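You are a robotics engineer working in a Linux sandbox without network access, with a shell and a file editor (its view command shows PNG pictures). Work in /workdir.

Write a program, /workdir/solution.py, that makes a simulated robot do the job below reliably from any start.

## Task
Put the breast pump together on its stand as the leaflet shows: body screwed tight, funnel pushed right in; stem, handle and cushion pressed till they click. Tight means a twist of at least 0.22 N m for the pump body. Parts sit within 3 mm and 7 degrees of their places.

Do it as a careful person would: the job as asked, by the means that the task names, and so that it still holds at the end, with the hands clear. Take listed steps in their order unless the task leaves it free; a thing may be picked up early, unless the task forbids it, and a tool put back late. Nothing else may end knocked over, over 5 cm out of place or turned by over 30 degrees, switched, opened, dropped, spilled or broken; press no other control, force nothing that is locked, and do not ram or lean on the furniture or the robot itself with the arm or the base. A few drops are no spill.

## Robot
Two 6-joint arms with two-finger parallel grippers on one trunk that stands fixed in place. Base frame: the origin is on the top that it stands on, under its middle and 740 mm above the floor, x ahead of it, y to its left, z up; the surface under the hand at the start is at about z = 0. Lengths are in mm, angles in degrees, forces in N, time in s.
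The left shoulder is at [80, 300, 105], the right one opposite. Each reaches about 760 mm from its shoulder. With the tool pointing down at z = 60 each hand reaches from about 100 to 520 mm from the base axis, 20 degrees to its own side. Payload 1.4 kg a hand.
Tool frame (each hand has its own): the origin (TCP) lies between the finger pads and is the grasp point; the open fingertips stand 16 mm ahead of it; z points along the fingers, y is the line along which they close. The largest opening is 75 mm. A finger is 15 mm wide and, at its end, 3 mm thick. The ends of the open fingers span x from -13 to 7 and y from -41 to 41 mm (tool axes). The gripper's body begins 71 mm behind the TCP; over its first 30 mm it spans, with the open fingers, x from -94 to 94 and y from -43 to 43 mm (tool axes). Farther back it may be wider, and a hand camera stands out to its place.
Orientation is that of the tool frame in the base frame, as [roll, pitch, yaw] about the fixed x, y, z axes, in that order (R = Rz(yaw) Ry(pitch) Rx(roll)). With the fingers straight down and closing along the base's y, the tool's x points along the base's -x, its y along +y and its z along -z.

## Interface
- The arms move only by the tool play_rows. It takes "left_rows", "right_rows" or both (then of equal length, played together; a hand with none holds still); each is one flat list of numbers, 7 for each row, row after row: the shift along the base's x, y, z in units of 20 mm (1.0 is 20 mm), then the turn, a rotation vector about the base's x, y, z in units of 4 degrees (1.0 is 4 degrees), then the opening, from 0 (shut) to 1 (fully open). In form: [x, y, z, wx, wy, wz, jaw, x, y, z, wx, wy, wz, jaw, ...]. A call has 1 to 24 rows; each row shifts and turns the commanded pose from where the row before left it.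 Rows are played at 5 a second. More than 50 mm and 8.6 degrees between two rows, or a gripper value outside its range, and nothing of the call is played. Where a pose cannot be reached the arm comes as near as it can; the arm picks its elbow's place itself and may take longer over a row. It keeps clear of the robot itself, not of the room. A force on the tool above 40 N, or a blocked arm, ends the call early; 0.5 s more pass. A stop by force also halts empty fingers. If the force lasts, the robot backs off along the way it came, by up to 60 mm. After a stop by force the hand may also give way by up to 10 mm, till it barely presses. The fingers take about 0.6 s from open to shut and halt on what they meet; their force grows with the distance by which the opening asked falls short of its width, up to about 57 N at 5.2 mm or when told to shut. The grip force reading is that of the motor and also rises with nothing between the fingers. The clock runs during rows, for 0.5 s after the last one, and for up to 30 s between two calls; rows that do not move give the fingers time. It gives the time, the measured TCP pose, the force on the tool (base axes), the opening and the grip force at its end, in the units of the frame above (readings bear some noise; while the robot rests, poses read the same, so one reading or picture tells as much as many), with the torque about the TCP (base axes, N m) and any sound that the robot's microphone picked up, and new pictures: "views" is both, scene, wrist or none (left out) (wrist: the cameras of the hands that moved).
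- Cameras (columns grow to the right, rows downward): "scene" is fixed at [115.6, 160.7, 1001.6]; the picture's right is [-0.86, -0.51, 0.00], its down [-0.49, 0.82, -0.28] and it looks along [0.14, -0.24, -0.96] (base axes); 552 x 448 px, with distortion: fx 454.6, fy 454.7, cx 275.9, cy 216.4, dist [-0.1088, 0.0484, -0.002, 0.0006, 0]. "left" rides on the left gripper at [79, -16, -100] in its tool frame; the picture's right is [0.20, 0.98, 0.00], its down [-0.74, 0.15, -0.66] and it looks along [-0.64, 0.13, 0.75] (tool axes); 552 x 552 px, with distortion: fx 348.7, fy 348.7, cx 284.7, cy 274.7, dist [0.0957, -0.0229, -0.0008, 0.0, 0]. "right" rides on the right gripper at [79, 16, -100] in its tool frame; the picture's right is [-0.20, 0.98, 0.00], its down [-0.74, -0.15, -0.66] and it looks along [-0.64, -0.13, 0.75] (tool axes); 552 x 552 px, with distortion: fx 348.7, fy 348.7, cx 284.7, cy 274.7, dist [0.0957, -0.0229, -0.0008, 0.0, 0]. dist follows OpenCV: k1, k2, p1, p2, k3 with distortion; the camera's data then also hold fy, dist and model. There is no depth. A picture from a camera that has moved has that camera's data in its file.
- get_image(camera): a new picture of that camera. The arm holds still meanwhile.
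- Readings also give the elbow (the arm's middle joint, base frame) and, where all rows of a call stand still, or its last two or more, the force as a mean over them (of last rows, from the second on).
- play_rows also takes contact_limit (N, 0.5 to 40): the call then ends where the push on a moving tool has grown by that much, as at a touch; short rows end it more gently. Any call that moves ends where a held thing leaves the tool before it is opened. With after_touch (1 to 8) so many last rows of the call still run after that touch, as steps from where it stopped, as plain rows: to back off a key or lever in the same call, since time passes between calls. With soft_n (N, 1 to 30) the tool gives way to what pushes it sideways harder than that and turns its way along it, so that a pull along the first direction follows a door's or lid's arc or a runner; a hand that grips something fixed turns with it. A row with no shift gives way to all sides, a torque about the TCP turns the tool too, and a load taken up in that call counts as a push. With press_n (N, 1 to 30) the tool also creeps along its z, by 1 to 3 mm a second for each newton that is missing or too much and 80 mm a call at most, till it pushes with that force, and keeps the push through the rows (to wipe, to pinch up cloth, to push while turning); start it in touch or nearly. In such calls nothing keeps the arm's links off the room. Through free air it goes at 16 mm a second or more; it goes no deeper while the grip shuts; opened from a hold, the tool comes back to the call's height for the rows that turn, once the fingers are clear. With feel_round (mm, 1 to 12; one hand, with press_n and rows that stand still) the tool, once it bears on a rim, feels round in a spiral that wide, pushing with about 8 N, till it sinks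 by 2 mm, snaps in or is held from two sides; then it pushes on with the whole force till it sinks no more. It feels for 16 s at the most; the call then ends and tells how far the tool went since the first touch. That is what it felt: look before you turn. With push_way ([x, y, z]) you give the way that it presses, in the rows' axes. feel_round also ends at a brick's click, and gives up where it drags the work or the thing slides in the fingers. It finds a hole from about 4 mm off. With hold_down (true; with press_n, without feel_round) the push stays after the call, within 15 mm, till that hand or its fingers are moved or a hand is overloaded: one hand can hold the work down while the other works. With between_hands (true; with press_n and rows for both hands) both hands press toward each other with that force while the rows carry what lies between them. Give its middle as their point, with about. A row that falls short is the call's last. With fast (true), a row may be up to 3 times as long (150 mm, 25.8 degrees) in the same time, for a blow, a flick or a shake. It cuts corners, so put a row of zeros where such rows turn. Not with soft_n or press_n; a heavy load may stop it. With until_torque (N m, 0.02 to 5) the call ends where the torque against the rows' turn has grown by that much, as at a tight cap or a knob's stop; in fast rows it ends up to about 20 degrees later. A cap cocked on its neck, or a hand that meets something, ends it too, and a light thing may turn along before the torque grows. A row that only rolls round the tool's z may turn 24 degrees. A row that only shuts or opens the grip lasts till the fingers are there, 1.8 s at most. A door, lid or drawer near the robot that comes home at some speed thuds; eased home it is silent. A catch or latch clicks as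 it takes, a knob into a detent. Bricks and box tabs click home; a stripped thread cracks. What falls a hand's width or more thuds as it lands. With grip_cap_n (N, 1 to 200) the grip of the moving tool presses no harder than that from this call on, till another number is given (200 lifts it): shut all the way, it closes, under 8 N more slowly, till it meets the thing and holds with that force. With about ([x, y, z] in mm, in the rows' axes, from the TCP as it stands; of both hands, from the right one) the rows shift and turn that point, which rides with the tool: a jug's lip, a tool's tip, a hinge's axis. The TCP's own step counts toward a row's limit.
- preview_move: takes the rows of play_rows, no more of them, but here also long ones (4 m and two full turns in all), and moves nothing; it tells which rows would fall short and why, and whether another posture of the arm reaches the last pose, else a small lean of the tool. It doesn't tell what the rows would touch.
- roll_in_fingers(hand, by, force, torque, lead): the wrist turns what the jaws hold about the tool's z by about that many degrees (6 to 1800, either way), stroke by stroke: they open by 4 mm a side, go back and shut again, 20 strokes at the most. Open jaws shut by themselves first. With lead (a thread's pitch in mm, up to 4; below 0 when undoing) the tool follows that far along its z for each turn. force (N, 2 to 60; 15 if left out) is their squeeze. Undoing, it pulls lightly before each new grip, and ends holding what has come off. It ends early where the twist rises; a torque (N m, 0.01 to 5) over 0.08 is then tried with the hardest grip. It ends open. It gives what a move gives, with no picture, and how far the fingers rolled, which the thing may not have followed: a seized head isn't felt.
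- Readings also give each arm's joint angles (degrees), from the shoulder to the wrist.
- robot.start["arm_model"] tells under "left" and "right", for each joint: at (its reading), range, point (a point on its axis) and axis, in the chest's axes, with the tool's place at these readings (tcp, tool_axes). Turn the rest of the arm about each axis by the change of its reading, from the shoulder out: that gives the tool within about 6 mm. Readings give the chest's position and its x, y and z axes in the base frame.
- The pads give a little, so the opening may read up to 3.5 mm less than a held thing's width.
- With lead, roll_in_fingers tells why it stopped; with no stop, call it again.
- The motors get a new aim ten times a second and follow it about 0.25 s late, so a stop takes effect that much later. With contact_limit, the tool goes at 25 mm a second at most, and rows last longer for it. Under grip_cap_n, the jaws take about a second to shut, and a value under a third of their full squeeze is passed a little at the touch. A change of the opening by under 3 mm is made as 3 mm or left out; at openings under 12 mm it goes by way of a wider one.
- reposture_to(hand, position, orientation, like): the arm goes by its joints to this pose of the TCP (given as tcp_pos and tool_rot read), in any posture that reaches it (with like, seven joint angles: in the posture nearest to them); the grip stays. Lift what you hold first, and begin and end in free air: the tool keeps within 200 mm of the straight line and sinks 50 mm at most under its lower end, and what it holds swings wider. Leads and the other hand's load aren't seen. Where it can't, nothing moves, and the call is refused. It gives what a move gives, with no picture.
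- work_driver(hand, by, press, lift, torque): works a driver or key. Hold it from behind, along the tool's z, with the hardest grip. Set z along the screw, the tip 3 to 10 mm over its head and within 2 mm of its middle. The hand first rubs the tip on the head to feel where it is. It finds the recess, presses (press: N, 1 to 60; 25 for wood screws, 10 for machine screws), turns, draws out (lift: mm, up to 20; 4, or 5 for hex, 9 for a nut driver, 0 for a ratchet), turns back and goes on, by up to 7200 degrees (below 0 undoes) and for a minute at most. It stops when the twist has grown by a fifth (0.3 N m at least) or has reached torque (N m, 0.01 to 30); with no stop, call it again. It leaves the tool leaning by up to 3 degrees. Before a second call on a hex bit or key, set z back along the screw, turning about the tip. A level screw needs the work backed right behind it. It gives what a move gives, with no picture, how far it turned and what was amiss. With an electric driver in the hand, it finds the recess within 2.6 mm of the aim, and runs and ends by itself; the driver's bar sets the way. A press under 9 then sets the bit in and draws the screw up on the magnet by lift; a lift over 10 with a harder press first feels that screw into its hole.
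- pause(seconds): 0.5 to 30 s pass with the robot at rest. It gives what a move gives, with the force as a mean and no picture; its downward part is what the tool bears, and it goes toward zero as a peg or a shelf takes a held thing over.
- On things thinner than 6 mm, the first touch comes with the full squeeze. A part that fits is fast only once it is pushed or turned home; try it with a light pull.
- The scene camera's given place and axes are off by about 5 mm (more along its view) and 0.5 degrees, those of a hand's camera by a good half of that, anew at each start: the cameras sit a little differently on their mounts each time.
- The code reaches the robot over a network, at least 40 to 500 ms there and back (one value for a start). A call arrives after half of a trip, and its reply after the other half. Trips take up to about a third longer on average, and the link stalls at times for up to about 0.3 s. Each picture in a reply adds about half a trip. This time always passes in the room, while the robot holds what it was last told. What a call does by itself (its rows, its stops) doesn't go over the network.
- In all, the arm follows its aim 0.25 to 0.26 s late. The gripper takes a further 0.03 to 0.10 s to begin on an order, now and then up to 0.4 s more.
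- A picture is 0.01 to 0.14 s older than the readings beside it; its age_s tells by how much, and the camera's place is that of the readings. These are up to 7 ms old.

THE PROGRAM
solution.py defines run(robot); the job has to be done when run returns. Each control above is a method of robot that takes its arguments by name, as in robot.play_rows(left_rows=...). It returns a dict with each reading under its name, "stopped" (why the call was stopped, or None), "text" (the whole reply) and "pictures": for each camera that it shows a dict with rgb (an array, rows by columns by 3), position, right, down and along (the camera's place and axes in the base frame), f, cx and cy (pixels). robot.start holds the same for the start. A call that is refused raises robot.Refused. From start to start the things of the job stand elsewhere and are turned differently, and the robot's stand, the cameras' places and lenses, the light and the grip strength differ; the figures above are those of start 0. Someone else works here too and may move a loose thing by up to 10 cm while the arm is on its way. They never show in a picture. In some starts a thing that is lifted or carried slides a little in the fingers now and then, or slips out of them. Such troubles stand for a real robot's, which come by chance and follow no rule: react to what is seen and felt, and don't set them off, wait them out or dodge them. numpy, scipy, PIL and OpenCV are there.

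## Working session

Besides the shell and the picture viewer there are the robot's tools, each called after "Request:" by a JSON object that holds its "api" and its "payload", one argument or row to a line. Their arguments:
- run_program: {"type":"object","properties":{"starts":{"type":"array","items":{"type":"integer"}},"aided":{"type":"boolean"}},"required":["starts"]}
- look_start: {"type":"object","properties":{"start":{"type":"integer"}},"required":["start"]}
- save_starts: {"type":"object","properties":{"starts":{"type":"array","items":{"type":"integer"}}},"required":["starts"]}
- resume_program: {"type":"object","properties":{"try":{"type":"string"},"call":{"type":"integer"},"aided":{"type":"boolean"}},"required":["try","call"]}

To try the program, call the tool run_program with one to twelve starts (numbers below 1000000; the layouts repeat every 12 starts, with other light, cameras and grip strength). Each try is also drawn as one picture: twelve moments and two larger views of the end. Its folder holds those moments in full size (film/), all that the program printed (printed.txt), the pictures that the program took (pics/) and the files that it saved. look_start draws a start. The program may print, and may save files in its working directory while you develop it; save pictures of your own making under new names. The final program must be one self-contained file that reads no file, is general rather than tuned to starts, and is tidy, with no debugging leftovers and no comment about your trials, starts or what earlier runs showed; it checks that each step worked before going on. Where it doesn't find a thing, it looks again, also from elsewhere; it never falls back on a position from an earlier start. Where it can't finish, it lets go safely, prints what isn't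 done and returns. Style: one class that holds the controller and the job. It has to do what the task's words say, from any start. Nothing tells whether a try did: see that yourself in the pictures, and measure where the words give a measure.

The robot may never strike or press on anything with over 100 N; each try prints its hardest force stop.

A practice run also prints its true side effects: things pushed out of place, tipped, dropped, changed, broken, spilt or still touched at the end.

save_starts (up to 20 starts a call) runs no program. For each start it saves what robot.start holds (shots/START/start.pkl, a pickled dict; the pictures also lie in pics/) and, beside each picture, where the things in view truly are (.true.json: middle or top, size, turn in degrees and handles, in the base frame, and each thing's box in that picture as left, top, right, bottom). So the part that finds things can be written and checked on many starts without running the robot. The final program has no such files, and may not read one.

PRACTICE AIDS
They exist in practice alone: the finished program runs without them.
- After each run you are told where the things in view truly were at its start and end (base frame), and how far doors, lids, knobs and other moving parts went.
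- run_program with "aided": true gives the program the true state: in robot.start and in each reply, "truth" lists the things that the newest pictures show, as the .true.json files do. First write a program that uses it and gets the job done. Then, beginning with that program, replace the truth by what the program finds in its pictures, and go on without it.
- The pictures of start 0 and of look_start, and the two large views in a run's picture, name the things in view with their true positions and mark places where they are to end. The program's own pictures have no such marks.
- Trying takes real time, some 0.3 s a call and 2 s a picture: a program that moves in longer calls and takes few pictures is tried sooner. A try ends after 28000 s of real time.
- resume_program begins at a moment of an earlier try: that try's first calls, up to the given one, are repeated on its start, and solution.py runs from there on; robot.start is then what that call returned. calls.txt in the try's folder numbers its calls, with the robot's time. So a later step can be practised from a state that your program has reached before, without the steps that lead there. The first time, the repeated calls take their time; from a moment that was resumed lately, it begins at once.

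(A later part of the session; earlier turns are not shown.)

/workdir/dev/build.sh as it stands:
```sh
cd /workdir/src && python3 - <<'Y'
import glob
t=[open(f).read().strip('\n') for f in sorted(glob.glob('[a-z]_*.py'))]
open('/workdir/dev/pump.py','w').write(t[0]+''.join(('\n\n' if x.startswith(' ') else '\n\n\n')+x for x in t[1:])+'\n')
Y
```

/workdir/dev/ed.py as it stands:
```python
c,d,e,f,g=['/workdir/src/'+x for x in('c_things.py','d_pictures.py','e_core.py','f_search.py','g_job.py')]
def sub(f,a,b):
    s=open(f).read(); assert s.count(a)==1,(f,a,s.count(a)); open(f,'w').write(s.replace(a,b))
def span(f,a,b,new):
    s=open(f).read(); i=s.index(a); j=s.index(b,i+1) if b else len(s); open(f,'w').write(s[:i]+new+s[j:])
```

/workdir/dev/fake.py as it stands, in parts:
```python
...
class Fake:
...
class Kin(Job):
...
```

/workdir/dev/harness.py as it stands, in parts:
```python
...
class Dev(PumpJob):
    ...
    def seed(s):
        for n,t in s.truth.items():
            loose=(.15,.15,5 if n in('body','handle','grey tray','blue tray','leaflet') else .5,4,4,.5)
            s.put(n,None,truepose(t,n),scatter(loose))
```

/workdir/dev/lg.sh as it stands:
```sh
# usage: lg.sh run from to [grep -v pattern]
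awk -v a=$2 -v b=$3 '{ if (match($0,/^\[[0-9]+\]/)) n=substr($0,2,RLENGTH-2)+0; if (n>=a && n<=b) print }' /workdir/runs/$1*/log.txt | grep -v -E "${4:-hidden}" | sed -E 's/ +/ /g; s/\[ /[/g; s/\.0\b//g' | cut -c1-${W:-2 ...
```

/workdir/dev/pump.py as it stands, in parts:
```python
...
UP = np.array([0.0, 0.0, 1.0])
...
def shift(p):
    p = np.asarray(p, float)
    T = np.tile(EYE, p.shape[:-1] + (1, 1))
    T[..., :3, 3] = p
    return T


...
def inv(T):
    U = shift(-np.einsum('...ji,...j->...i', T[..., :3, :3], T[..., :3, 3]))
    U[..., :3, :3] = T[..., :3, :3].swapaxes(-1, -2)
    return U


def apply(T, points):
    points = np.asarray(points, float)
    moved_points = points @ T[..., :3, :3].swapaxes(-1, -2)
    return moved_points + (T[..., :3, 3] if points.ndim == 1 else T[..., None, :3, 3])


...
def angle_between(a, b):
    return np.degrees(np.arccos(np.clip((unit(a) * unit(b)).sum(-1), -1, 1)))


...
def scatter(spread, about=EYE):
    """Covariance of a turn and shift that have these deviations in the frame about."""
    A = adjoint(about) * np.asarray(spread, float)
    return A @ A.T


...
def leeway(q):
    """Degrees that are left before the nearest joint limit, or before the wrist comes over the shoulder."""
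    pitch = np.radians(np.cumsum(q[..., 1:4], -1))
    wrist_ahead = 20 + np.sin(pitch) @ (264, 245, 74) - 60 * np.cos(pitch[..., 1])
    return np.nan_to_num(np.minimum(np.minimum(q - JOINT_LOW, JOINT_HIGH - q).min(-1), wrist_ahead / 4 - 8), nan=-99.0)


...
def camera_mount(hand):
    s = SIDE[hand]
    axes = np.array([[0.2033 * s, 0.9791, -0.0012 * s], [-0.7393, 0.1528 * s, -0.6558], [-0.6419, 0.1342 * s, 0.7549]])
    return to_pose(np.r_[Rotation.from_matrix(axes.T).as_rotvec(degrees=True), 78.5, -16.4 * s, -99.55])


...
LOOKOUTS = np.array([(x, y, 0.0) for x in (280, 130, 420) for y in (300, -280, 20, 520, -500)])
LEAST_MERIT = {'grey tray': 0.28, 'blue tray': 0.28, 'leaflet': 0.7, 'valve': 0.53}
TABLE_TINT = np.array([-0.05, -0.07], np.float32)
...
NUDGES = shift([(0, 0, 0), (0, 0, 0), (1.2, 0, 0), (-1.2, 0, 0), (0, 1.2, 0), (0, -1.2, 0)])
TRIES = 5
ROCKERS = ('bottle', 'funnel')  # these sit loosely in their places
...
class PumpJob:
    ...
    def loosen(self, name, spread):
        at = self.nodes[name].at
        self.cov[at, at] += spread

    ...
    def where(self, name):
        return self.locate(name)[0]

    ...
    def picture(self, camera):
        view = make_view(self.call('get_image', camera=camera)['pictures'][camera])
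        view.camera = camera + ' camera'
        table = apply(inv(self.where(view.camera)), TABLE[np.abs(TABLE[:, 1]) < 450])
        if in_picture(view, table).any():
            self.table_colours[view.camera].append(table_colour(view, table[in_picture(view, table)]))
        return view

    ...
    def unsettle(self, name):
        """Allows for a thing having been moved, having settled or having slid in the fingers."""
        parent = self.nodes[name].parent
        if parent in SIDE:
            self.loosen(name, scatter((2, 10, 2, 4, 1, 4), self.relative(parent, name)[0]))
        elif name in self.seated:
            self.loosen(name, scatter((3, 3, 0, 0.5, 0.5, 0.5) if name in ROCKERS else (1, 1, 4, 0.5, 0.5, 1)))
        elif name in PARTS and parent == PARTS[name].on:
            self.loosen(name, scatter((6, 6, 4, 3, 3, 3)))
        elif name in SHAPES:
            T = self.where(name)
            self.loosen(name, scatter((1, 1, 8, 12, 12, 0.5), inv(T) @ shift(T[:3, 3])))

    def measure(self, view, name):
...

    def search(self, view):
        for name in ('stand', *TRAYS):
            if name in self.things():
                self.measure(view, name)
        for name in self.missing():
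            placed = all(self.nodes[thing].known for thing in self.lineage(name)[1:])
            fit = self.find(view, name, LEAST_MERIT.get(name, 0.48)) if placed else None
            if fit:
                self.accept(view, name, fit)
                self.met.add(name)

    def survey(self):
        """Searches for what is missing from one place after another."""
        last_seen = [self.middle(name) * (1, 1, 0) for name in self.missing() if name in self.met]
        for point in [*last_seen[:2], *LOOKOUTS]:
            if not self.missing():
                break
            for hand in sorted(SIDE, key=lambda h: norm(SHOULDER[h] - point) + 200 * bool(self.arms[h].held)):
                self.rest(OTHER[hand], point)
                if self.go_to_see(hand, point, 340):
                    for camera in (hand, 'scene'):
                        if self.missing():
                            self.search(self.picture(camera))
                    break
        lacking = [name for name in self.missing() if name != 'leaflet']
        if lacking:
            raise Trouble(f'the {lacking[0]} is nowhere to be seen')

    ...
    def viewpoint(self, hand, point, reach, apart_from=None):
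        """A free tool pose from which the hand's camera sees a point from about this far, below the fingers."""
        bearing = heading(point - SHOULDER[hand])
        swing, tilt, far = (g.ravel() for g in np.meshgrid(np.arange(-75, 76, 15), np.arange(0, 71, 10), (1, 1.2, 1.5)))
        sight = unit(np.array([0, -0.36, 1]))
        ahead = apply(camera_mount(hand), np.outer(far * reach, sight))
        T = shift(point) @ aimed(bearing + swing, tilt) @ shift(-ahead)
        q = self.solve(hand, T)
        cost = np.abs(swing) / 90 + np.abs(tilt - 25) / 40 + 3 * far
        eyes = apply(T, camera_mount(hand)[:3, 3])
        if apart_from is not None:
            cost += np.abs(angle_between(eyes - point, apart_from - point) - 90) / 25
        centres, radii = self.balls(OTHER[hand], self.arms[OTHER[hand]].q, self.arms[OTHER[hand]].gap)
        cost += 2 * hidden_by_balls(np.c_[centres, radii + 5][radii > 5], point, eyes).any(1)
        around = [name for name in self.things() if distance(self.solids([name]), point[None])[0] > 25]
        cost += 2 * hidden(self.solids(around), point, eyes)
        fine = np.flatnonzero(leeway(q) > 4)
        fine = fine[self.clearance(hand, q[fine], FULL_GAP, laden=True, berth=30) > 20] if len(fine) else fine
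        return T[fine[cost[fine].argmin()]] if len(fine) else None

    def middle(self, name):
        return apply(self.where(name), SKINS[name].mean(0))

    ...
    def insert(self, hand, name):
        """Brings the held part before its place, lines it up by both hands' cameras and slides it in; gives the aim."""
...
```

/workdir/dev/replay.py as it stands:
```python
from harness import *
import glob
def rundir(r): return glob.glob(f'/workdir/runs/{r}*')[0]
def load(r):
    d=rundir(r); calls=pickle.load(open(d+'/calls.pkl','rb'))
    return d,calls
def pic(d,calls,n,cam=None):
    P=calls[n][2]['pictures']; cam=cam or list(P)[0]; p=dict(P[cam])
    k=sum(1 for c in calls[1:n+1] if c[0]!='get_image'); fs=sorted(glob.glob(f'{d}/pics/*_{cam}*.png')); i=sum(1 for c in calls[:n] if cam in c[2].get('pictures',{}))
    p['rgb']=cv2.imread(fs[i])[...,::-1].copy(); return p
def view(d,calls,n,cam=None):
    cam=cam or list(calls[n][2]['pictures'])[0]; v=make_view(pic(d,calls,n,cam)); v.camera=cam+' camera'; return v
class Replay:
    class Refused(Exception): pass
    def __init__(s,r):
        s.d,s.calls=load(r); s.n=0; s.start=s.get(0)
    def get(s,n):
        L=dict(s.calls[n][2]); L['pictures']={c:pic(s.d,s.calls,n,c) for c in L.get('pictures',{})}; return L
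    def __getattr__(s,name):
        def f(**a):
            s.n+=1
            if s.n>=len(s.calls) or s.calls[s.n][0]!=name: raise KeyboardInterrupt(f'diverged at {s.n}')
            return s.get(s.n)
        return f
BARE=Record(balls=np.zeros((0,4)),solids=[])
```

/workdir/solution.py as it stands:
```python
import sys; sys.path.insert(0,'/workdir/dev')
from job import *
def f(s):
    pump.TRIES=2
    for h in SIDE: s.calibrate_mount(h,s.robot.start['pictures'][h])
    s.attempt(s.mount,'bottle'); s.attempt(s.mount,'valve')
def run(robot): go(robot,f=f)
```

View /workdir/pics/m.png

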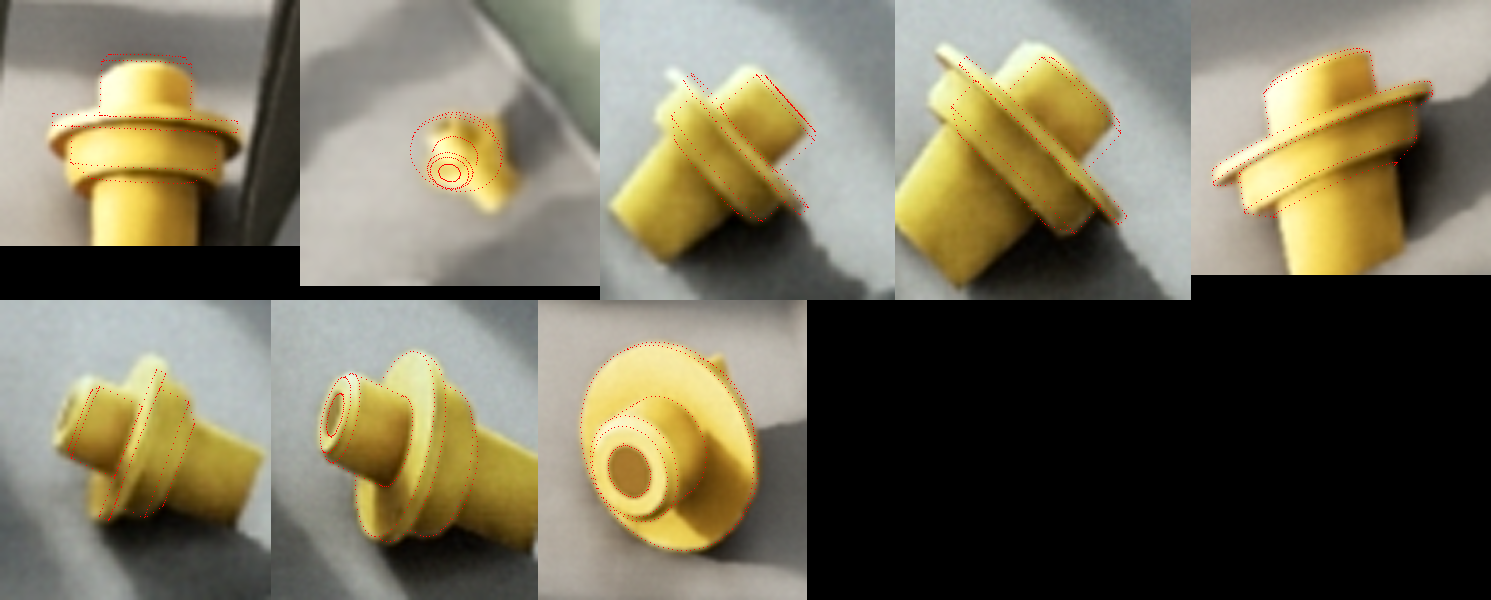

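```bash
cd /workdir; cat dev/r1.py; cat dev/job.py | head -90; W=190 sh dev/lg.sh 060_start92 40 400 | head -90
```

```text
# tolerant replay: r1.py LASTSTEP run...
import sys; sys.path.insert(0,'/workdir/dev')
from job import *
from replay import Replay
class G(Job):
    def ck(s,*a): pass
    def call(s,control,**a):
        R=s.robot
        if control=='get_image':
            while R.calls[R.n+1][0]!='get_image': super().call('play_rows')
        elif R.calls[R.n+1][0]=='get_image': return dict(stopped=None)
        return super().call(control,**a)
for r in sys.argv[2:]:
    os.makedirs('/tmp/fs'+r,exist_ok=True); os.chdir('/tmp/fs'+r)
    R=Replay(r); s=G(R)
    try:
        for h in SIDE: s.calibrate_mount(h,R.start['pictures'][h])
        for n in ('bottle','valve','body')[:int(sys.argv[1])]: s.attempt(s.mount,n)
    except (KeyboardInterrupt,Exception) as e: print(r,repr(e))
from harness import *
def caller(k=2): return sys._getframe(k)
CUR=[]
def _tinit(t,msg):
    Exception.__init__(t,msg)
    if CUR: CUR[0].say('TROUBLE',msg,[(f.name,f.lineno) for f in traceback.extract_stack() if f.filename.endswith('pump.py')][2:]); print('trouble:',msg)
Trouble.__init__=_tinit
class Job(Dev):
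    def __init__(s,*a):
        s.table_colours=defaultdict(list); super().__init__(*a); s.clicked=s.clicked is True; CUR[:]=[s]
    def play(s,paths,**o):
        r=super().play(paths,**o); f=caller(); v=f.f_locals
        if f.f_code.co_name=='press':
            h,T,holder=v['hand'],v['T'],v['holder']; a=s.arms[h]
            s.say(f"F{v['force']}",a.force,'off',(s.where(h)-T)[:3,3],'gap',a.gap,*(['| H',s.arms[holder].force,(s.where(holder)-v['held_at'])[:3,3]] if holder else []))
        return r
    def end_stroke(s,hand,T):
        v=caller().f_locals; r=super().end_stroke(hand,T)
        s.say('STROKE',hand,round(r),*([f"twist {v['twist']:.2f} at",v['angle']] if 'twist' in v else [])); return r
    def offset(s,name):
        r=super().offset(name); f=caller(); v=f.f_locals
        if f.f_code.co_name=='slide_in': s.say('in',name,v['goal'],np.array(r),'F',s.arms[v['hand']].force,'gap',s.arms[v['hand']].gap)
        if f.f_code.co_name in('shows_in_place','straighten','check_pump'): s.say('PLACE',name,v.get('sightings',''),np.array(r),s.tr(name))
        return r
    def attempt(s,step,*a):
        super().attempt(step,*a); label=' '.join([step.__name__,*a]); s.show(); s.done=getattr(s,'done',[])+[label]; s.ck(label)
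    def show(s,*names):
        if 'truth' not in s.robot.start: return
        s.call('get_image',camera='scene')
        s.say('   TRUE',*[f"{n} {t['centre']} t{t['tilt']} y{t['yaw']:.0f} |" for n in names or ['stand']+s.seated for t in [truth_of(s.last,n)] if t])
    def grasp(s,name,grip,height):
        s.say('GRASP',name,grip.hand,f'cost {grip.cost:.1f} lean {angle_between(grip.pose[:3,2],-UP):.0f}',getattr(grip,'angle',''))
        try: super().grasp(name,grip,height)
        finally: s.say('   gap',s.arms[grip.hand].gap)
    def candidates(s,view,name):
        for fits in super().candidates(view,name):
            t=truth_of(s.last,name); cam=s.where(view.camera); m=np.array([f.merit for f in fits])
            if len(fits) and not t: s.say('  find',view.camera[:5],name,f'unlisted {m.max():.2f}')
            elif len(fits):
                e=np.array([norm(apply(cam@f.pose,MID[name])[:2]-t['centre'][:2]) for f in fits]); ok=e<(60 if name in('leaflet',*TRAYS) else 40)
                s.say('  find',view.camera[:5],name,f"{m[ok].max(initial=0):.2f}/{m[~ok].max(initial=0):.2f}")
            yield fits
    def accept(s,view,name,fit):
        super().accept(view,name,fit)
        if fit.merit>0 and not getattr(s,'plan',0): s.say('FOUND',name,view.camera[:5],f'{fit.merit:.2f}',s.where(name)[:3,3],s.tr(name))
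    def imagined(s):
        p=super().imagined(); p.plan=1; return p
    def search(s,view):
        super().search(view); im=view.rgb.copy()
        for k in s.things():
            for p in outline(view,SHAPES[k],s.relative(k,view.camera)[0],s.cover(view,k)).pixels.round().astype(int): im[p[1],p[0]]=(255,0,0)
        cv2.imwrite(f'fits/{s.n:03d}_search.png',im[...,::-1])
def go(robot,ck=None,f=None,cls=Job):
    s=cls(robot,ck)
    try: f(s) if f else s.run()
    except (Exception,KeyboardInterrupt) as e: s.say(traceback.format_exc()); print('EXC',repr(e))
    s.dump()
[41] scene stand q0.64 s0.75 sur0 [0. -0. 0. 0. 0.1 0.7] d1053 r-0.6 e[3.9 0.8 -0.3] t0
[41] scene blue tray q0.58 s0.84 sur0 [0.1 -0.4 0.2 0.6 0.1 -0.2] d1144 r0.3 e[6.3 0.9 -0. ] t0
[41] scene stand q0.64 s0.75 sur0 [0. -0. 0. 0. 0.1 0.7] d1053 r-0.6 e[3.9 0.8 -0.3] t0
[41] scene blue tray q0.59 s0.84 sur0 [0.1 -0.4 0.2 0.6 0.1 -0.1] d1144 r0.3 e[6.3 0.9 -0. ] t0
[41] find scene grey tray 0.58/0.26
[41] FOUND grey tray scene 0.58 [346.4 243.7 -0.1] true [345, 242, 16] z[0, 31] t0 y-95 err [1.4 1.8 -0.6] t0.1 y-94
[41] find scene valve 0.52/0.23
[45] right grey tray q0.62 s0.94 sur4 [-1.3 0.4 0.5 0.8 -5.7 -0.1] d398 r-3 e[1.4 1.8 -0.6] t0
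[45] find right valve 0.49/0.20
[46] scene stand q0.68 s0.55 sur0 [-0. 0. 0. 0.1 -0. 0.3] d1054 r-0.3 e[4.8 0.7 -0.3] t0
[46] scene grey tray q0.58 s0.73 sur1 [-0.1 -0.1 -0. 0.6 0.4 -1.4] d1075 r1.3 e[1.3 1.4 -0.7] t0
[46] scene blue tray q0.61 s0.94 sur0 [0.3 -0.2 0. 0.3 0.3 -0.8] d1145 r0.9 
[46] find scene valve 0.00/0.25
[52] right grey tray q0.62 s0.78 sur3 [-0.1 0. -0.1 0.3 1. 2.3] d331 r-1.1 e[1.3 1.1 -0.7] t0
[52] find right valve 0.60/0.26
[52] FOUND valve right 0.60 [335.5 173.2 7.6] true [317, 180, 17] z[-11, 45] t69 y-165 err [6.5 5.3 -2.1] t66.7 y151
[56] find left valve 0.48/0.00
[56] FOUND valve left 0.48 [328.2 170.9 6.4] true [317, 180, 17] z[-11, 45] t69 y-165 err [0.9 3.6 -2. ] t62.1 y120
[56] GRASP valve left cost 2.8 lean 28 
[58] left valve q0.65 s0.89 sur6 [-4.2 4.3 0.1 -1.7 -1.8 -2. ] d174 r1.1 e[0.9 3.6 -2. ] t69
[61] left valve q0.64 s0.94 sur2 [-1.3 1.1 0.2 -0.7 -0.6 -0.8] d146 r0.2 e[2. 3.1 -2.6] t69
[65] gap 13.6
[67] left valve q0.46 s0.83 sur18 [0.8 1.5 -2.7 -4. 1.4 -3.2] d145 r-1.3 e[-0.3 6.7 -1. ] t67
[67] left valve q0.48 s0.82 sur1 [0.8 1.3 -3.9 -3.4 1.2 -3.6] d145 r-0.7 e[-0.3 6.7 -1. ] t67
[70] left bottle q0.67 s0.75 sur3 [0.4 -0.8 1.3 3.5 0.3 0.5] d197 r0.6 e[3.8 1.1 0.4] t0
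[70] left valve q0.42 s0.82 sur1 [0.9 1.2 -2.4 -0.3 0.2 -0.4] d144 r0.4 e[2.7 2.5 1.6] t6
[70] left valve q0.50 s0.83 sur1 [-1.6 -4.8 0.8 0.6 -0.2 0.7] d144 r-1.5 e[2.7 2.5 1.6] t6
[72] right bottle q0.59 s0.66 sur2 [-0.1 -0.4 -1.3 -0.7 1.5 -0.3] d216 r1.9 e[3. 0.9 0.6] t0
[72] right valve q0.38 s0.92 sur1 [0.1 0. -0.5 1.6 -0.4 -1.3] d223 r-0.2 e[2.8 3.6 0.7] t6
[72] right valve q0.60 s0.89 sur1 [-3.4 -7. 0. 4. -2.2 -0.5] d223 r-0.5 e[2.8 3.6 0.7] t6
[78] left stand q0.71 s0.37 sur7 [-1.1 -0.8 0.2 -0.9 0.3 2.2] d236 r-2.4 e[3. 0.6 -0.1] t0
[78] left bottle q0.72 s0.79 sur1 [0.2 -0.1 0.1 0.4 -0.1 0.1] d195 r-0.1 e[3. 1. 0.6] t0
[78] left valve q0.53 s0.82 sur1 [0.8 0.4 -0.2 -0.8 0.6 0.1] d146 r-0.6 e[3.7 1.9 1. ] t0
[79] right bottle q0.57 s0.66 sur1 [-0.2 -0.3 -0.1 -0.7 0.7 0. ] d216 r1.3 e[2.9 0.9 0.6] t0
[79] right valve q0.59 s0.89 sur0 [-0. -0.5 0. 0.4 -0.1 -0.2] d220 r-0.1 e[3.6 2. 0.9] t0
[84] left stand q0.67 s0.48 sur8 [-1. -0.7 0.3 -1. -0.4 1.9] d226 r-2 e[2.9 0.6 -0.1] t0
[84] left bottle q0.60 s0.72 sur1 [0.1 -0.2 -0.2 0.6 -0.1 0.1] d186 r-0 e[2.5 0.5 0.6] t0
[84] left valve q0.50 s0.81 sur0 [0.3 0. 0.6 -0.2 0.1 0.2] d145 r-0.3 e[3.1 1.2 1.1] t0
[85] right bottle q0.56 s0.66 sur3 [-0.3 -0.4 -0. -1.3 0.9 -0. ] d215 r2 e[2.3 0.2 0.6] t0
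[85] right valve q0.58 s0.89 sur1 [-0.1 -0.4 0. 0.4 -0.1 -0.4] d217 r-0 e[3.1 1.2 1.1] t0
[85] in valve 16 [0.8 15.9 0.2] F [2.2 -1.9 1.2] gap 11
[86] in valve 0 [0.9 0.4 0.2] F [2. -2.6 1.9] gap 11
[89] left bottle q0.70 s0.51 sur2 [-0.1 -0.1 0. -0.7 0.6 -0.3] d196 r0.3 e[2.2 0.2 0.7] t0
[89] left valve q0.73 s0.72 sur1 [0.3 1. 0. 0.9 -0.2 -2. ] d164 r2.4 e[3.6 1.8 0.5] t0
[89] PLACE valve [True] [0.7 -0.5 0.8] true [306, -37, 96] z[77, 114] t0 y24 err [3.8 1.7 -0.4] t1.4 y-23
[90] TRUE stand [305, -36, 12] t0 y102 | bottle [306, -36, 53] t0 y-100 | valve [306, -37, 96] t0 y24 |
[90] CHECKPOINT mount valve cpu 36
```

```bash
cd /workdir; cat > dev/fst.py <<'E'
import re,glob,sys,numpy as np
from collections import defaultdict
T=defaultdict(list);F=defaultdict(list)
for f in sorted(glob.glob('runs/*/log.txt')):
    if int(f[5:8])<int(sys.argv[1]): continue
    for l in open(f):
        m=re.search(r'\[(\d+)\]\s+find (\w+) *\w? (valve|stand|diaphragm|bottle|body|stem|handle|funnel|cushion|grey tray|blue tray|leaflet) (unlisted )?([\d.]+)(/([\d.]+))?',l)
        if m:
            k=(m[3],'scene' if m[2]=='scene' else 'wrist')
            if m[4]: F[k].append((float(m[5]),f[5:-8]+':'+m[1]))
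            else: T[k].append(float(m[5])); F[k].append((float(m[7]),f[5:-8]+':'+m[1]))
for k in sorted(F):
    t=np.array([x for x in T[k] if x>0]); print(k,len(t),np.round(np.percentile(t,[5,25,50]),2) if len(t) else '','false',len(F[k]),sorted(F[k],reverse=True)[:4])
E
python3 dev/fst.py 44
```

```text
('blue tray', 'scene') 42 [0.39 0.47 0.51] false 44 [(0.55, '058_start83:1'), (0.52, '045_start59:1'), (0.51, '052_start75:1'), (0.51, '045_start60:1')]
('blue tray', 'wrist') 0  false 3 [(0.36, '058_start88:6'), (0.36, '058_start87:6'), (0.34, '052_start79:6')]
('bottle', 'scene') 1 [0.67 0.67 0.67] false 1 [(0.38, '052_start77:8')]
('bottle', 'wrist') 1 [0.72 0.72 0.72] false 1 [(0.22, '052_start77:10')]
('cushion', 'scene') 28 [0.39 0.54 0.68] false 28 [(0.0, '052_start76:462'), (0.0, '052_start76:462'), (0.0, '049_start62:468'), (0.0, '049_start62:468')]
('cushion', 'wrist') 33 [0.01 0.18 0.31] false 34 [(0.01, '058_start90:457'), (0.0, '058_start90:457'), (0.0, '052_start76:464'), (0.0, '052_start76:464')]
('diaphragm', 'scene') 39 [0.58 0.7  0.74] false 40 [(0.45, '045_start63:7'), (0.39, '045_start63:284'), (0.39, '045_start63:1'), (0.27, '052_start73:1')]
('diaphragm', 'wrist') 34 [0.59 0.65 0.67] false 36 [(0.23, '045_start63:6'), (0.12, '045_start67:280'), (0.12, '045_start63:282'), (0.1, '052_start72:282')]
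('grey tray', 'scene') 45 [0.24 0.51 0.56] false 46 [(0.58, '052_start75:1'), (0.53, '058_start82:1'), (0.52, '052_start78:1'), (0.44, '052_start79:1')]
('grey tray', 'wrist') 6 [0.34 0.38 0.44] false 6 [(0.44, '045_start59:6'), (0.43, '058_start82:6'), (0.37, '052_start70:6'), (0.3, '045_start58:6')]
('handle', 'scene') 39 [0.01 0.01 0.37] false 82 [(0.52, '045_start67:610'), (0.49, '052_start68:580'), (0.49, '045_start67:599'), (0.48, '045_start67:535')]
('handle', 'wrist') 18 [0.01 0.02 0.03] false 80 [(0.35, '045_start67:588'), (0.34, '052_start68:459'), (0.34, '052_start68:393'), (0.33, '052_start68:422')]
('leaflet', 'scene') 37 [0.78 0.82 0.87] false 37 [(0.74, '052_start77:1'), (0.73, '052_start73:1'), (0.72, '045_start56:1'), (0.7, '060_start92:1')]
('stand', 'scene') 41 [0.64 0.67 0.69] false 41 [(0.39, '058_start88:1'), (0.12, '045_start59:1'), (0.04, '052_start79:1'), (0.0, '060_start92:1')]
('valve', 'scene') 99 [0.5  0.53 0.54] false 110 [(0.4, '052_start79:53'), (0.36, '052_start79:1'), (0.36, '052_start76:1'), (0.36, '052_start74:1')]
('valve', 'wrist') 71 [0.28 0.4  0.65] false 121 [(0.46, '045_start61:78'), (0.45, '045_start61:203'), (0.43, '045_start61:43'), (0.43, '045_start61:278')]
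```

```bash
cd /workdir; python3 - <<'E'
import re,glob,numpy as np
from collections import defaultdict
F=defaultdict(list);T=defaultdict(list)
for f in sorted(glob.glob('runs/*/log.txt')):
    if int(f[5:8])<40: continue
    for l in open(f):
        m=re.search(r'\[(\d+)\]\s+find (\w+) +valve (unlisted )?([\d.]+)(/([\d.]+))?',l)
        if m:
            k='scene' if m[2]=='scene' else 'wrist'
            F[k].append((float(m[4] if m[3] else m[6]),f[5:-8]+':'+m[1],bool(m[3])))
            if not m[3]: T[k].append((float(m[4]),f[5:-8]+':'+m[1]))
for k in F: print(k,sorted(F[k],reverse=True)[:22]); print('  true',[x for x in sorted(T[k]) if 0.2<x[0]<0.53][:70])
E
```

```text
scene [(0.4, '052_start79:53', False), (0.36, '052_start79:1', False), (0.36, '052_start76:1', False), (0.36, '052_start74:1', False), (0.36, '045_start64:1', False), (0.35, '045_start57:1', False), (0.34, '045_start67:1', True), (0.34, '045_start62:1', False), (0.33, '058_start91:1', False), (0.32, '058_start80:1', False), (0.32, '045_start66:1', False), (0.32, '045_start60:1', False), (0.3, '052_start71:1', False), (0.28, '058_start87:1', False), (0.28, '058_start86:1', True), (0.28, '052_start75:1', False), (0.28, '051_start61:36', False), (0.25, '060_start92:46', False), (0.25, '052_start74:40', False), (0.25, '052_start72:1', False), (0.25, '045_start63:1', False), (0.25, '045_start59:1', False)]
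  true [(0.43, '045_start61:118'), (0.43, '045_start61:268'), (0.45, '052_start78:1'), (0.47, '045_start61:44'), (0.5, '045_start61:36'), (0.5, '045_start61:58'), (0.51, '045_start61:275'), (0.51, '045_start61:51'), (0.51, '045_start61:55'), (0.51, '045_start61:62'), (0.51, '045_start61:68'), (0.51, '045_start61:82'), (0.51, '045_start61:87'), (0.52, '045_start61:200'), (0.52, '045_start61:231'), (0.52, '045_start61:240'), (0.52, '045_start61:316'), (0.52, '045_start61:331'), (0.52, '045_start61:75'), (0.52, '045_start61:79'), (0.52, '045_start61:95'), (0.52, '060_start92:41')]
wrist [(0.46, '045_start61:78', False), (0.45, '045_start61:203', False), (0.43, '045_start61:43', False), (0.43, '045_start61:278', False), (0.43, '045_start61:152', False), (0.42, '045_start61:168', False), (0.41, '052_start74:42', False), (0.4, '045_start61:98', False), (0.4, '045_start61:319', False), (0.4, '045_start61:303', False), (0.4, '045_start61:192', False), (0.4, '045_start61:128', False), (0.39, '045_start61:94', False), (0.39, '045_start61:227', False), (0.39, '045_start61:172', False), (0.38, '045_start61:323', False), (0.37, '045_start61:243', False), (0.36, '045_start61:247', False), (0.35, '045_start61:54', False), (0.31, '045_start66:6', False), (0.3, '052_start75:39', False), (0.3, '045_start61:267', False)]
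  true [(0.26, '045_start61:291'), (0.27, '045_start61:267'), (0.27, '045_start61:67'), (0.28, '045_start61:111'), (0.28, '045_start61:141'), (0.28, '045_start61:186'), (0.28, '045_start61:43'), (0.29, '045_start61:216'), (0.29, '045_start61:261'), (0.3, '045_start61:192'), (0.33, '045_start61:33'), (0.33, '051_start61:33'), (0.33, '052_start73:52'), (0.34, '050_start61:33'), (0.36, '045_start61:117'), (0.37, '052_start74:36'), (0.4, '045_start61:104'), (0.4, '045_start61:38'), (0.4, '052_start72:41'), (0.41, '058_start81:38'), (0.44, '051_start61:57'), (0.48, '060_start92:56'), (0.49, '060_start92:45')]
```

```bash
cd /workdir; cat dev/fake.py | head -50; grep -n "def aimed" -A8 src/a_geometry.py; grep -n "def camera_mount" -A8 src/a_geometry.py
```

```text
import sys,json,os; sys.path.insert(0,'/workdir/dev')
from job import *
class Fake:
    class Refused(Exception): pass
    def __init__(s,n):
        s.start=pickle.load(open(f'/workdir/shots/{n}/start.pkl','rb')); s.L={k:v for k,v in s.start.items()}; s.rows=0
        th={}
        for c in('left','right','scene'):
            for t in json.load(open(f'/workdir/shots/{n}/pics/000_{c}.true.json'))['things']: th[t['name']]=t
        s.start['truth']=s.L['truth']=list(th.values()); s.L.update(text='',stopped=None)
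        s.T={h:shift(s.start[h+'_tcp_pos']) for h in SIDE}
        for h in SIDE: s.T[h][:3,:3]=Rotation.from_euler('xyz',s.start[h+'_tool_rot'],degrees=True).as_matrix()
    def get_image(s,camera): return s.L
    def play_rows(s,**a):
        for h in SIDE:
            if h+'_rows' in a:
                for r in np.reshape(a[h+'_rows'],(-1,7)):
                    assert norm(r[:3])<2.5 and norm(r[3:6])<2.15
                    s.T[h][:3,3]+=20*r[:3]; s.T[h][:3,:3]=Rotation.from_rotvec(4*r[3:6],degrees=True).as_matrix()@s.T[h][:3,:3]; s.rows+=1
                s.L[h+'_finger_gap']=max(r[6]*75,s.job.width.get(h,0))
                s.L[h+'_tcp_pos']=s.T[h][:3,3].copy(); s.L[h+'_tool_rot']=Rotation.from_matrix(s.T[h][:3,:3]).as_euler('xyz',degrees=True)
        return dict(s.L)
class Kin(Job):
    width={}; total=0
    def say(s,*a):
        if a[0] in('GRASP','TURN','TWIST','TROUBLE') or 'Traceback' in str(a[0]): print(*a,file=s.out)
    def ck(s,*a): pass
    def calibrate_mount(s,*a): pass
    def look(s,c,*names): s.n+=1; s.pics=getattr(s,'pics',0)+1; return [True]*len(names)
    def grasp(s,name,grip,h): s.width[grip.hand]=grip.width; super().grasp(name,grip,h)
    def set_opening(s,h,o,**k):
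        if o>0: s.width[h]=0
        super().set_opening(h,o,**k)
    def bearing(s,h,T,way,f): return s.solve(h,T)
    def press(s,h,T,way,forces): s.heard='snap'*(max(forces)>8); s.n+=len(forces)
    def tighten(s):
        n=s.n; super().tighten(); return s.n>n
    def is_home(s,name):
        s.nodes[name].local=PARTS[name].seat@rise(6*(name=='body'))@rz(heading((inv(PARTS[name].seat)@s.nodes[name].local)[:3,0])); return True
    def examine(s,h,name): s.go_to_see(h,s.middle(name),200)
    def show(s): pass
    def glance(s):
        if not s.nodes['stand'].known: s.seed()
if __name__=='__main__':
    os.makedirs('/tmp/fake',exist_ok=True); os.chdir('/tmp/fake')
    for n in sys.argv[1:]:
        r=Fake(n); s=r.job=Kin(r); s.out=open(f'/tmp/fake/{n}.txt','w',buffering=1); t=time.process_time()
        try: s.run()
        except (Exception,KeyboardInterrupt) as e: s.say(traceback.format_exc())
        print(n,'calls',s.n,'pics',s.pics,'rows',r.rows,'cpu',round(time.process_time()-t),getattr(s,'done',[])[-1:])
190:def aimed(azimuth, tilt):
191-    """The tool, leaning from straight down toward an azimuth, with its fingers closing level."""
192-    return rz(azimuth) @ ry(180 - np.asarray(tilt, float))
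193-
194-
195-def camera_mount(hand):
196-    s = SIDE[hand]
197-    axes = np.array([[0.2033 * s, 0.9791, -0.0012 * s], [-0.7393, 0.1528 * s, -0.6558], [-0.6419, 0.1342 * s, 0.7549]])
198-    return to_pose(np.r_[Rotation.from_matrix(axes.T).as_rotvec(degrees=True), 78.5, -16.4 * s, -99.55])
195:def camera_mount(hand):
196-    s = SIDE[hand]
197-    axes = np.array([[0.2033 * s, 0.9791, -0.0012 * s], [-0.7393, 0.1528 * s, -0.6558], [-0.6419, 0.1342 * s, 0.7549]])
198-    return to_pose(np.r_[Rotation.from_matrix(axes.T).as_rotvec(degrees=True), 78.5, -16.4 * s, -99.55])
199-
200-
201-# Sections of a finger: place along the tool's z, front and back along its x, thickness.
202-FINGER = np.array([(-50, 6.25, -60, 21.1), (-11.3, 6.3, -30, 6.5), (6.5, 6.1, -14.5, 4.22), (15.5, 6.4, -4.1, 2.76)])
203-
```

```bash
cd /workdir; cat > dev/lo.py <<'E'
from fake import *
os.makedirs('/tmp/fake',exist_ok=True); os.chdir('/tmp/fake')
r=Fake(8); s=r.job=Kin(r); s.seed()
for p in LOOKOUTS:
    o=[]
    for hand in sorted(SIDE,key=lambda h:norm(SHOULDER[h]-p)):
        T=s.viewpoint(hand,p,340)
        if T is None: o.append(None); continue
        e=apply(T,camera_mount(hand)[:3,3])-p; o.append((hand,round(norm(e)),round(angle_between(e,UP)),round(angle_between(T[:3,2],-UP))))
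    print(p,o)
E
cd dev; python3 lo.py
```

```text
[280. 300.   0.] [None, ('right', 340, 51, 30)]
[ 280. -280.    0.] [None, ('left', 340, 51, 30)]
[280.  20.   0.] [('left', 340, 41, 20), ('right', 340, 41, 20)]
[280. 520.   0.] [('left', 340, 41, 20), ('right', 510, 71, 50)]
[ 280. -500.    0.] [('right', 340, 41, 20), ('left', 510, 71, 50)]
[130. 300.   0.] [None, ('right', 340, 61, 40)]
[ 130. -280.    0.] [None, ('left', 340, 51, 30)]
[130.  20.   0.] [('left', 340, 41, 20), ('right', 340, 41, 20)]
[130. 520.   0.] [None, ('right', 510, 71, 50)]
[ 130. -500.    0.] [None, ('left', 510, 71, 50)]
[420. 300.   0.] [('left', 340, 41, 20), ('right', 340, 71, 50)]
[ 420. -280.    0.] [('right', 340, 41, 20), ('left', 340, 61, 40)]
[420.  20.   0.] [('left', 340, 41, 20), ('right', 340, 41, 20)]
[420. 520.   0.] [('left', 340, 41, 20), ('right', 510, 71, 50)]
[ 420. -500.    0.] [('right', 340, 41, 20), ('left', 510, 71, 50)]
```

```bash
cd /workdir; python3 - <<'E'
import sys; sys.path.insert(0,'dev')
from ed import *
sub(g,"fine = np.flatnonzero(leeway(q) > 4)","fine = np.flatnonzero((leeway(q) > 4) & (eyes[:, 2] > 0.3 * far * reach))")
sub(c,", 'leaflet': 0.7, 'valve': 0.53}",", 'leaflet': 0.7}")
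sub(c,"TRIES = 5","TRIES = 6")
sub(f,"def search(self, view):","def search(self, view, least_merit=0.48):")
sub(f,"LEAST_MERIT.get(name, 0.48)","LEAST_MERIT.get(name, least_merit)")
sub(f,'''"""Searches for what is missing from one place after another."""''','''"""Searches for what is missing from one place after another, and takes a poorer fit as it goes on."""''')
sub(f,"for point in [*last_seen[:2], *LOOKOUTS]:","for k, point in enumerate([*last_seen[:2], *LOOKOUTS]):")
sub(f,"self.search(self.picture(camera))","self.search(self.picture(camera), max(0.48 - 0.01 * k, 0.4))")
sub(e,"""            T = self.where(name)
            self.loosen(name, scatter((1, 1, 8, 12, 12, 0.5), inv(T) @ shift(T[:3, 3])))""","""            T = self.where(name)
            roll = 1 if angle_between(T[:3, 2], UP) < 20 else 8
            self.loosen(name, scatter((roll, roll, 8, 12, 12, roll / 2), inv(T) @ shift(self.middle(name))))""")
E
sed -i 's/def search(s,view):/def search(s,view,*a):/; s/super().search(view); im/super().search(view,*a); im/' dev/job.py
sh dev/build.sh; awk 'length>120' dev/pump.py; sed -n 60,100p dev/harness.py
```

```text
        return L
    def tr(s,name):
        t=truth_of(s.last,name)
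        if not t: return ''
        T=s.where(name); return f"true {t['centre']} z{t['foot_top_z']} t{t['tilt']} y{t['yaw']:.0f} err {apply(T,MID[name])-t['centre']} t{angle_between(T[:3,2],UP):.1f} y{heading(T[:3,0]):.0f}"
    def brief(s,name):
        t=truth_of(s.last,name)
        return f"e{apply(s.where(name),MID[name])-t['centre']} t{t['tilt']}" if t else ''
    def fit(s,view,name,*a,**k):
        C=s.relative(name,view.camera)[0]; f=super().fit(view,name,*a,**k)
        if f is None: s.say('   ',view.camera[:5],name,'hidden'); return f
        m=SKINS[name].mean(0); d0,d1=norm(apply(C,m)),norm(apply(f.pose,m))
        s.say('   ',view.camera[:5],name,f'q{f.quality:.2f} s{f.shown:.2f} sur{f.surprise:.0f}',to_vector(inv(C)@f.pose),f'd{d0:.0f} r{d1-d0:.1f}',s.brief(name))
        im=draw(view,[(s.shape(name),f.pose,s.cover(view,name))]); cv2.putText(im,f'{s.n} {name[:5]} {f.quality:.2f}',(2,12),0,.45,(255,255,0)); cv2.imwrite(f'fits/{s.n:03d}_{name.replace(" ","")}.png',im[...,::-1])
        return f
    def take_in(s,view,name,fit):
        super().take_in(view,name,fit); t=s.tr(name)
        if t and s.verbose: s.say('        ',t)
    def seed(s):
        for n,t in s.truth.items():
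            loose=(.15,.15,5 if n in('body','handle','grey tray','blue tray','leaflet') else .5,4,4,.5)
            s.put(n,None,truepose(t,n),scatter(loose))
```

```bash
cd /workdir; python3 dev/fake.py 8 && cp dev/full.py solution.py; cat solution.py
```

```text
8 calls 426 pics 101 rows 1989 cpu 16 ['straighten']
import sys; sys.path.insert(0,'/workdir/dev')
from job import *
def run(robot): go(robot)
```

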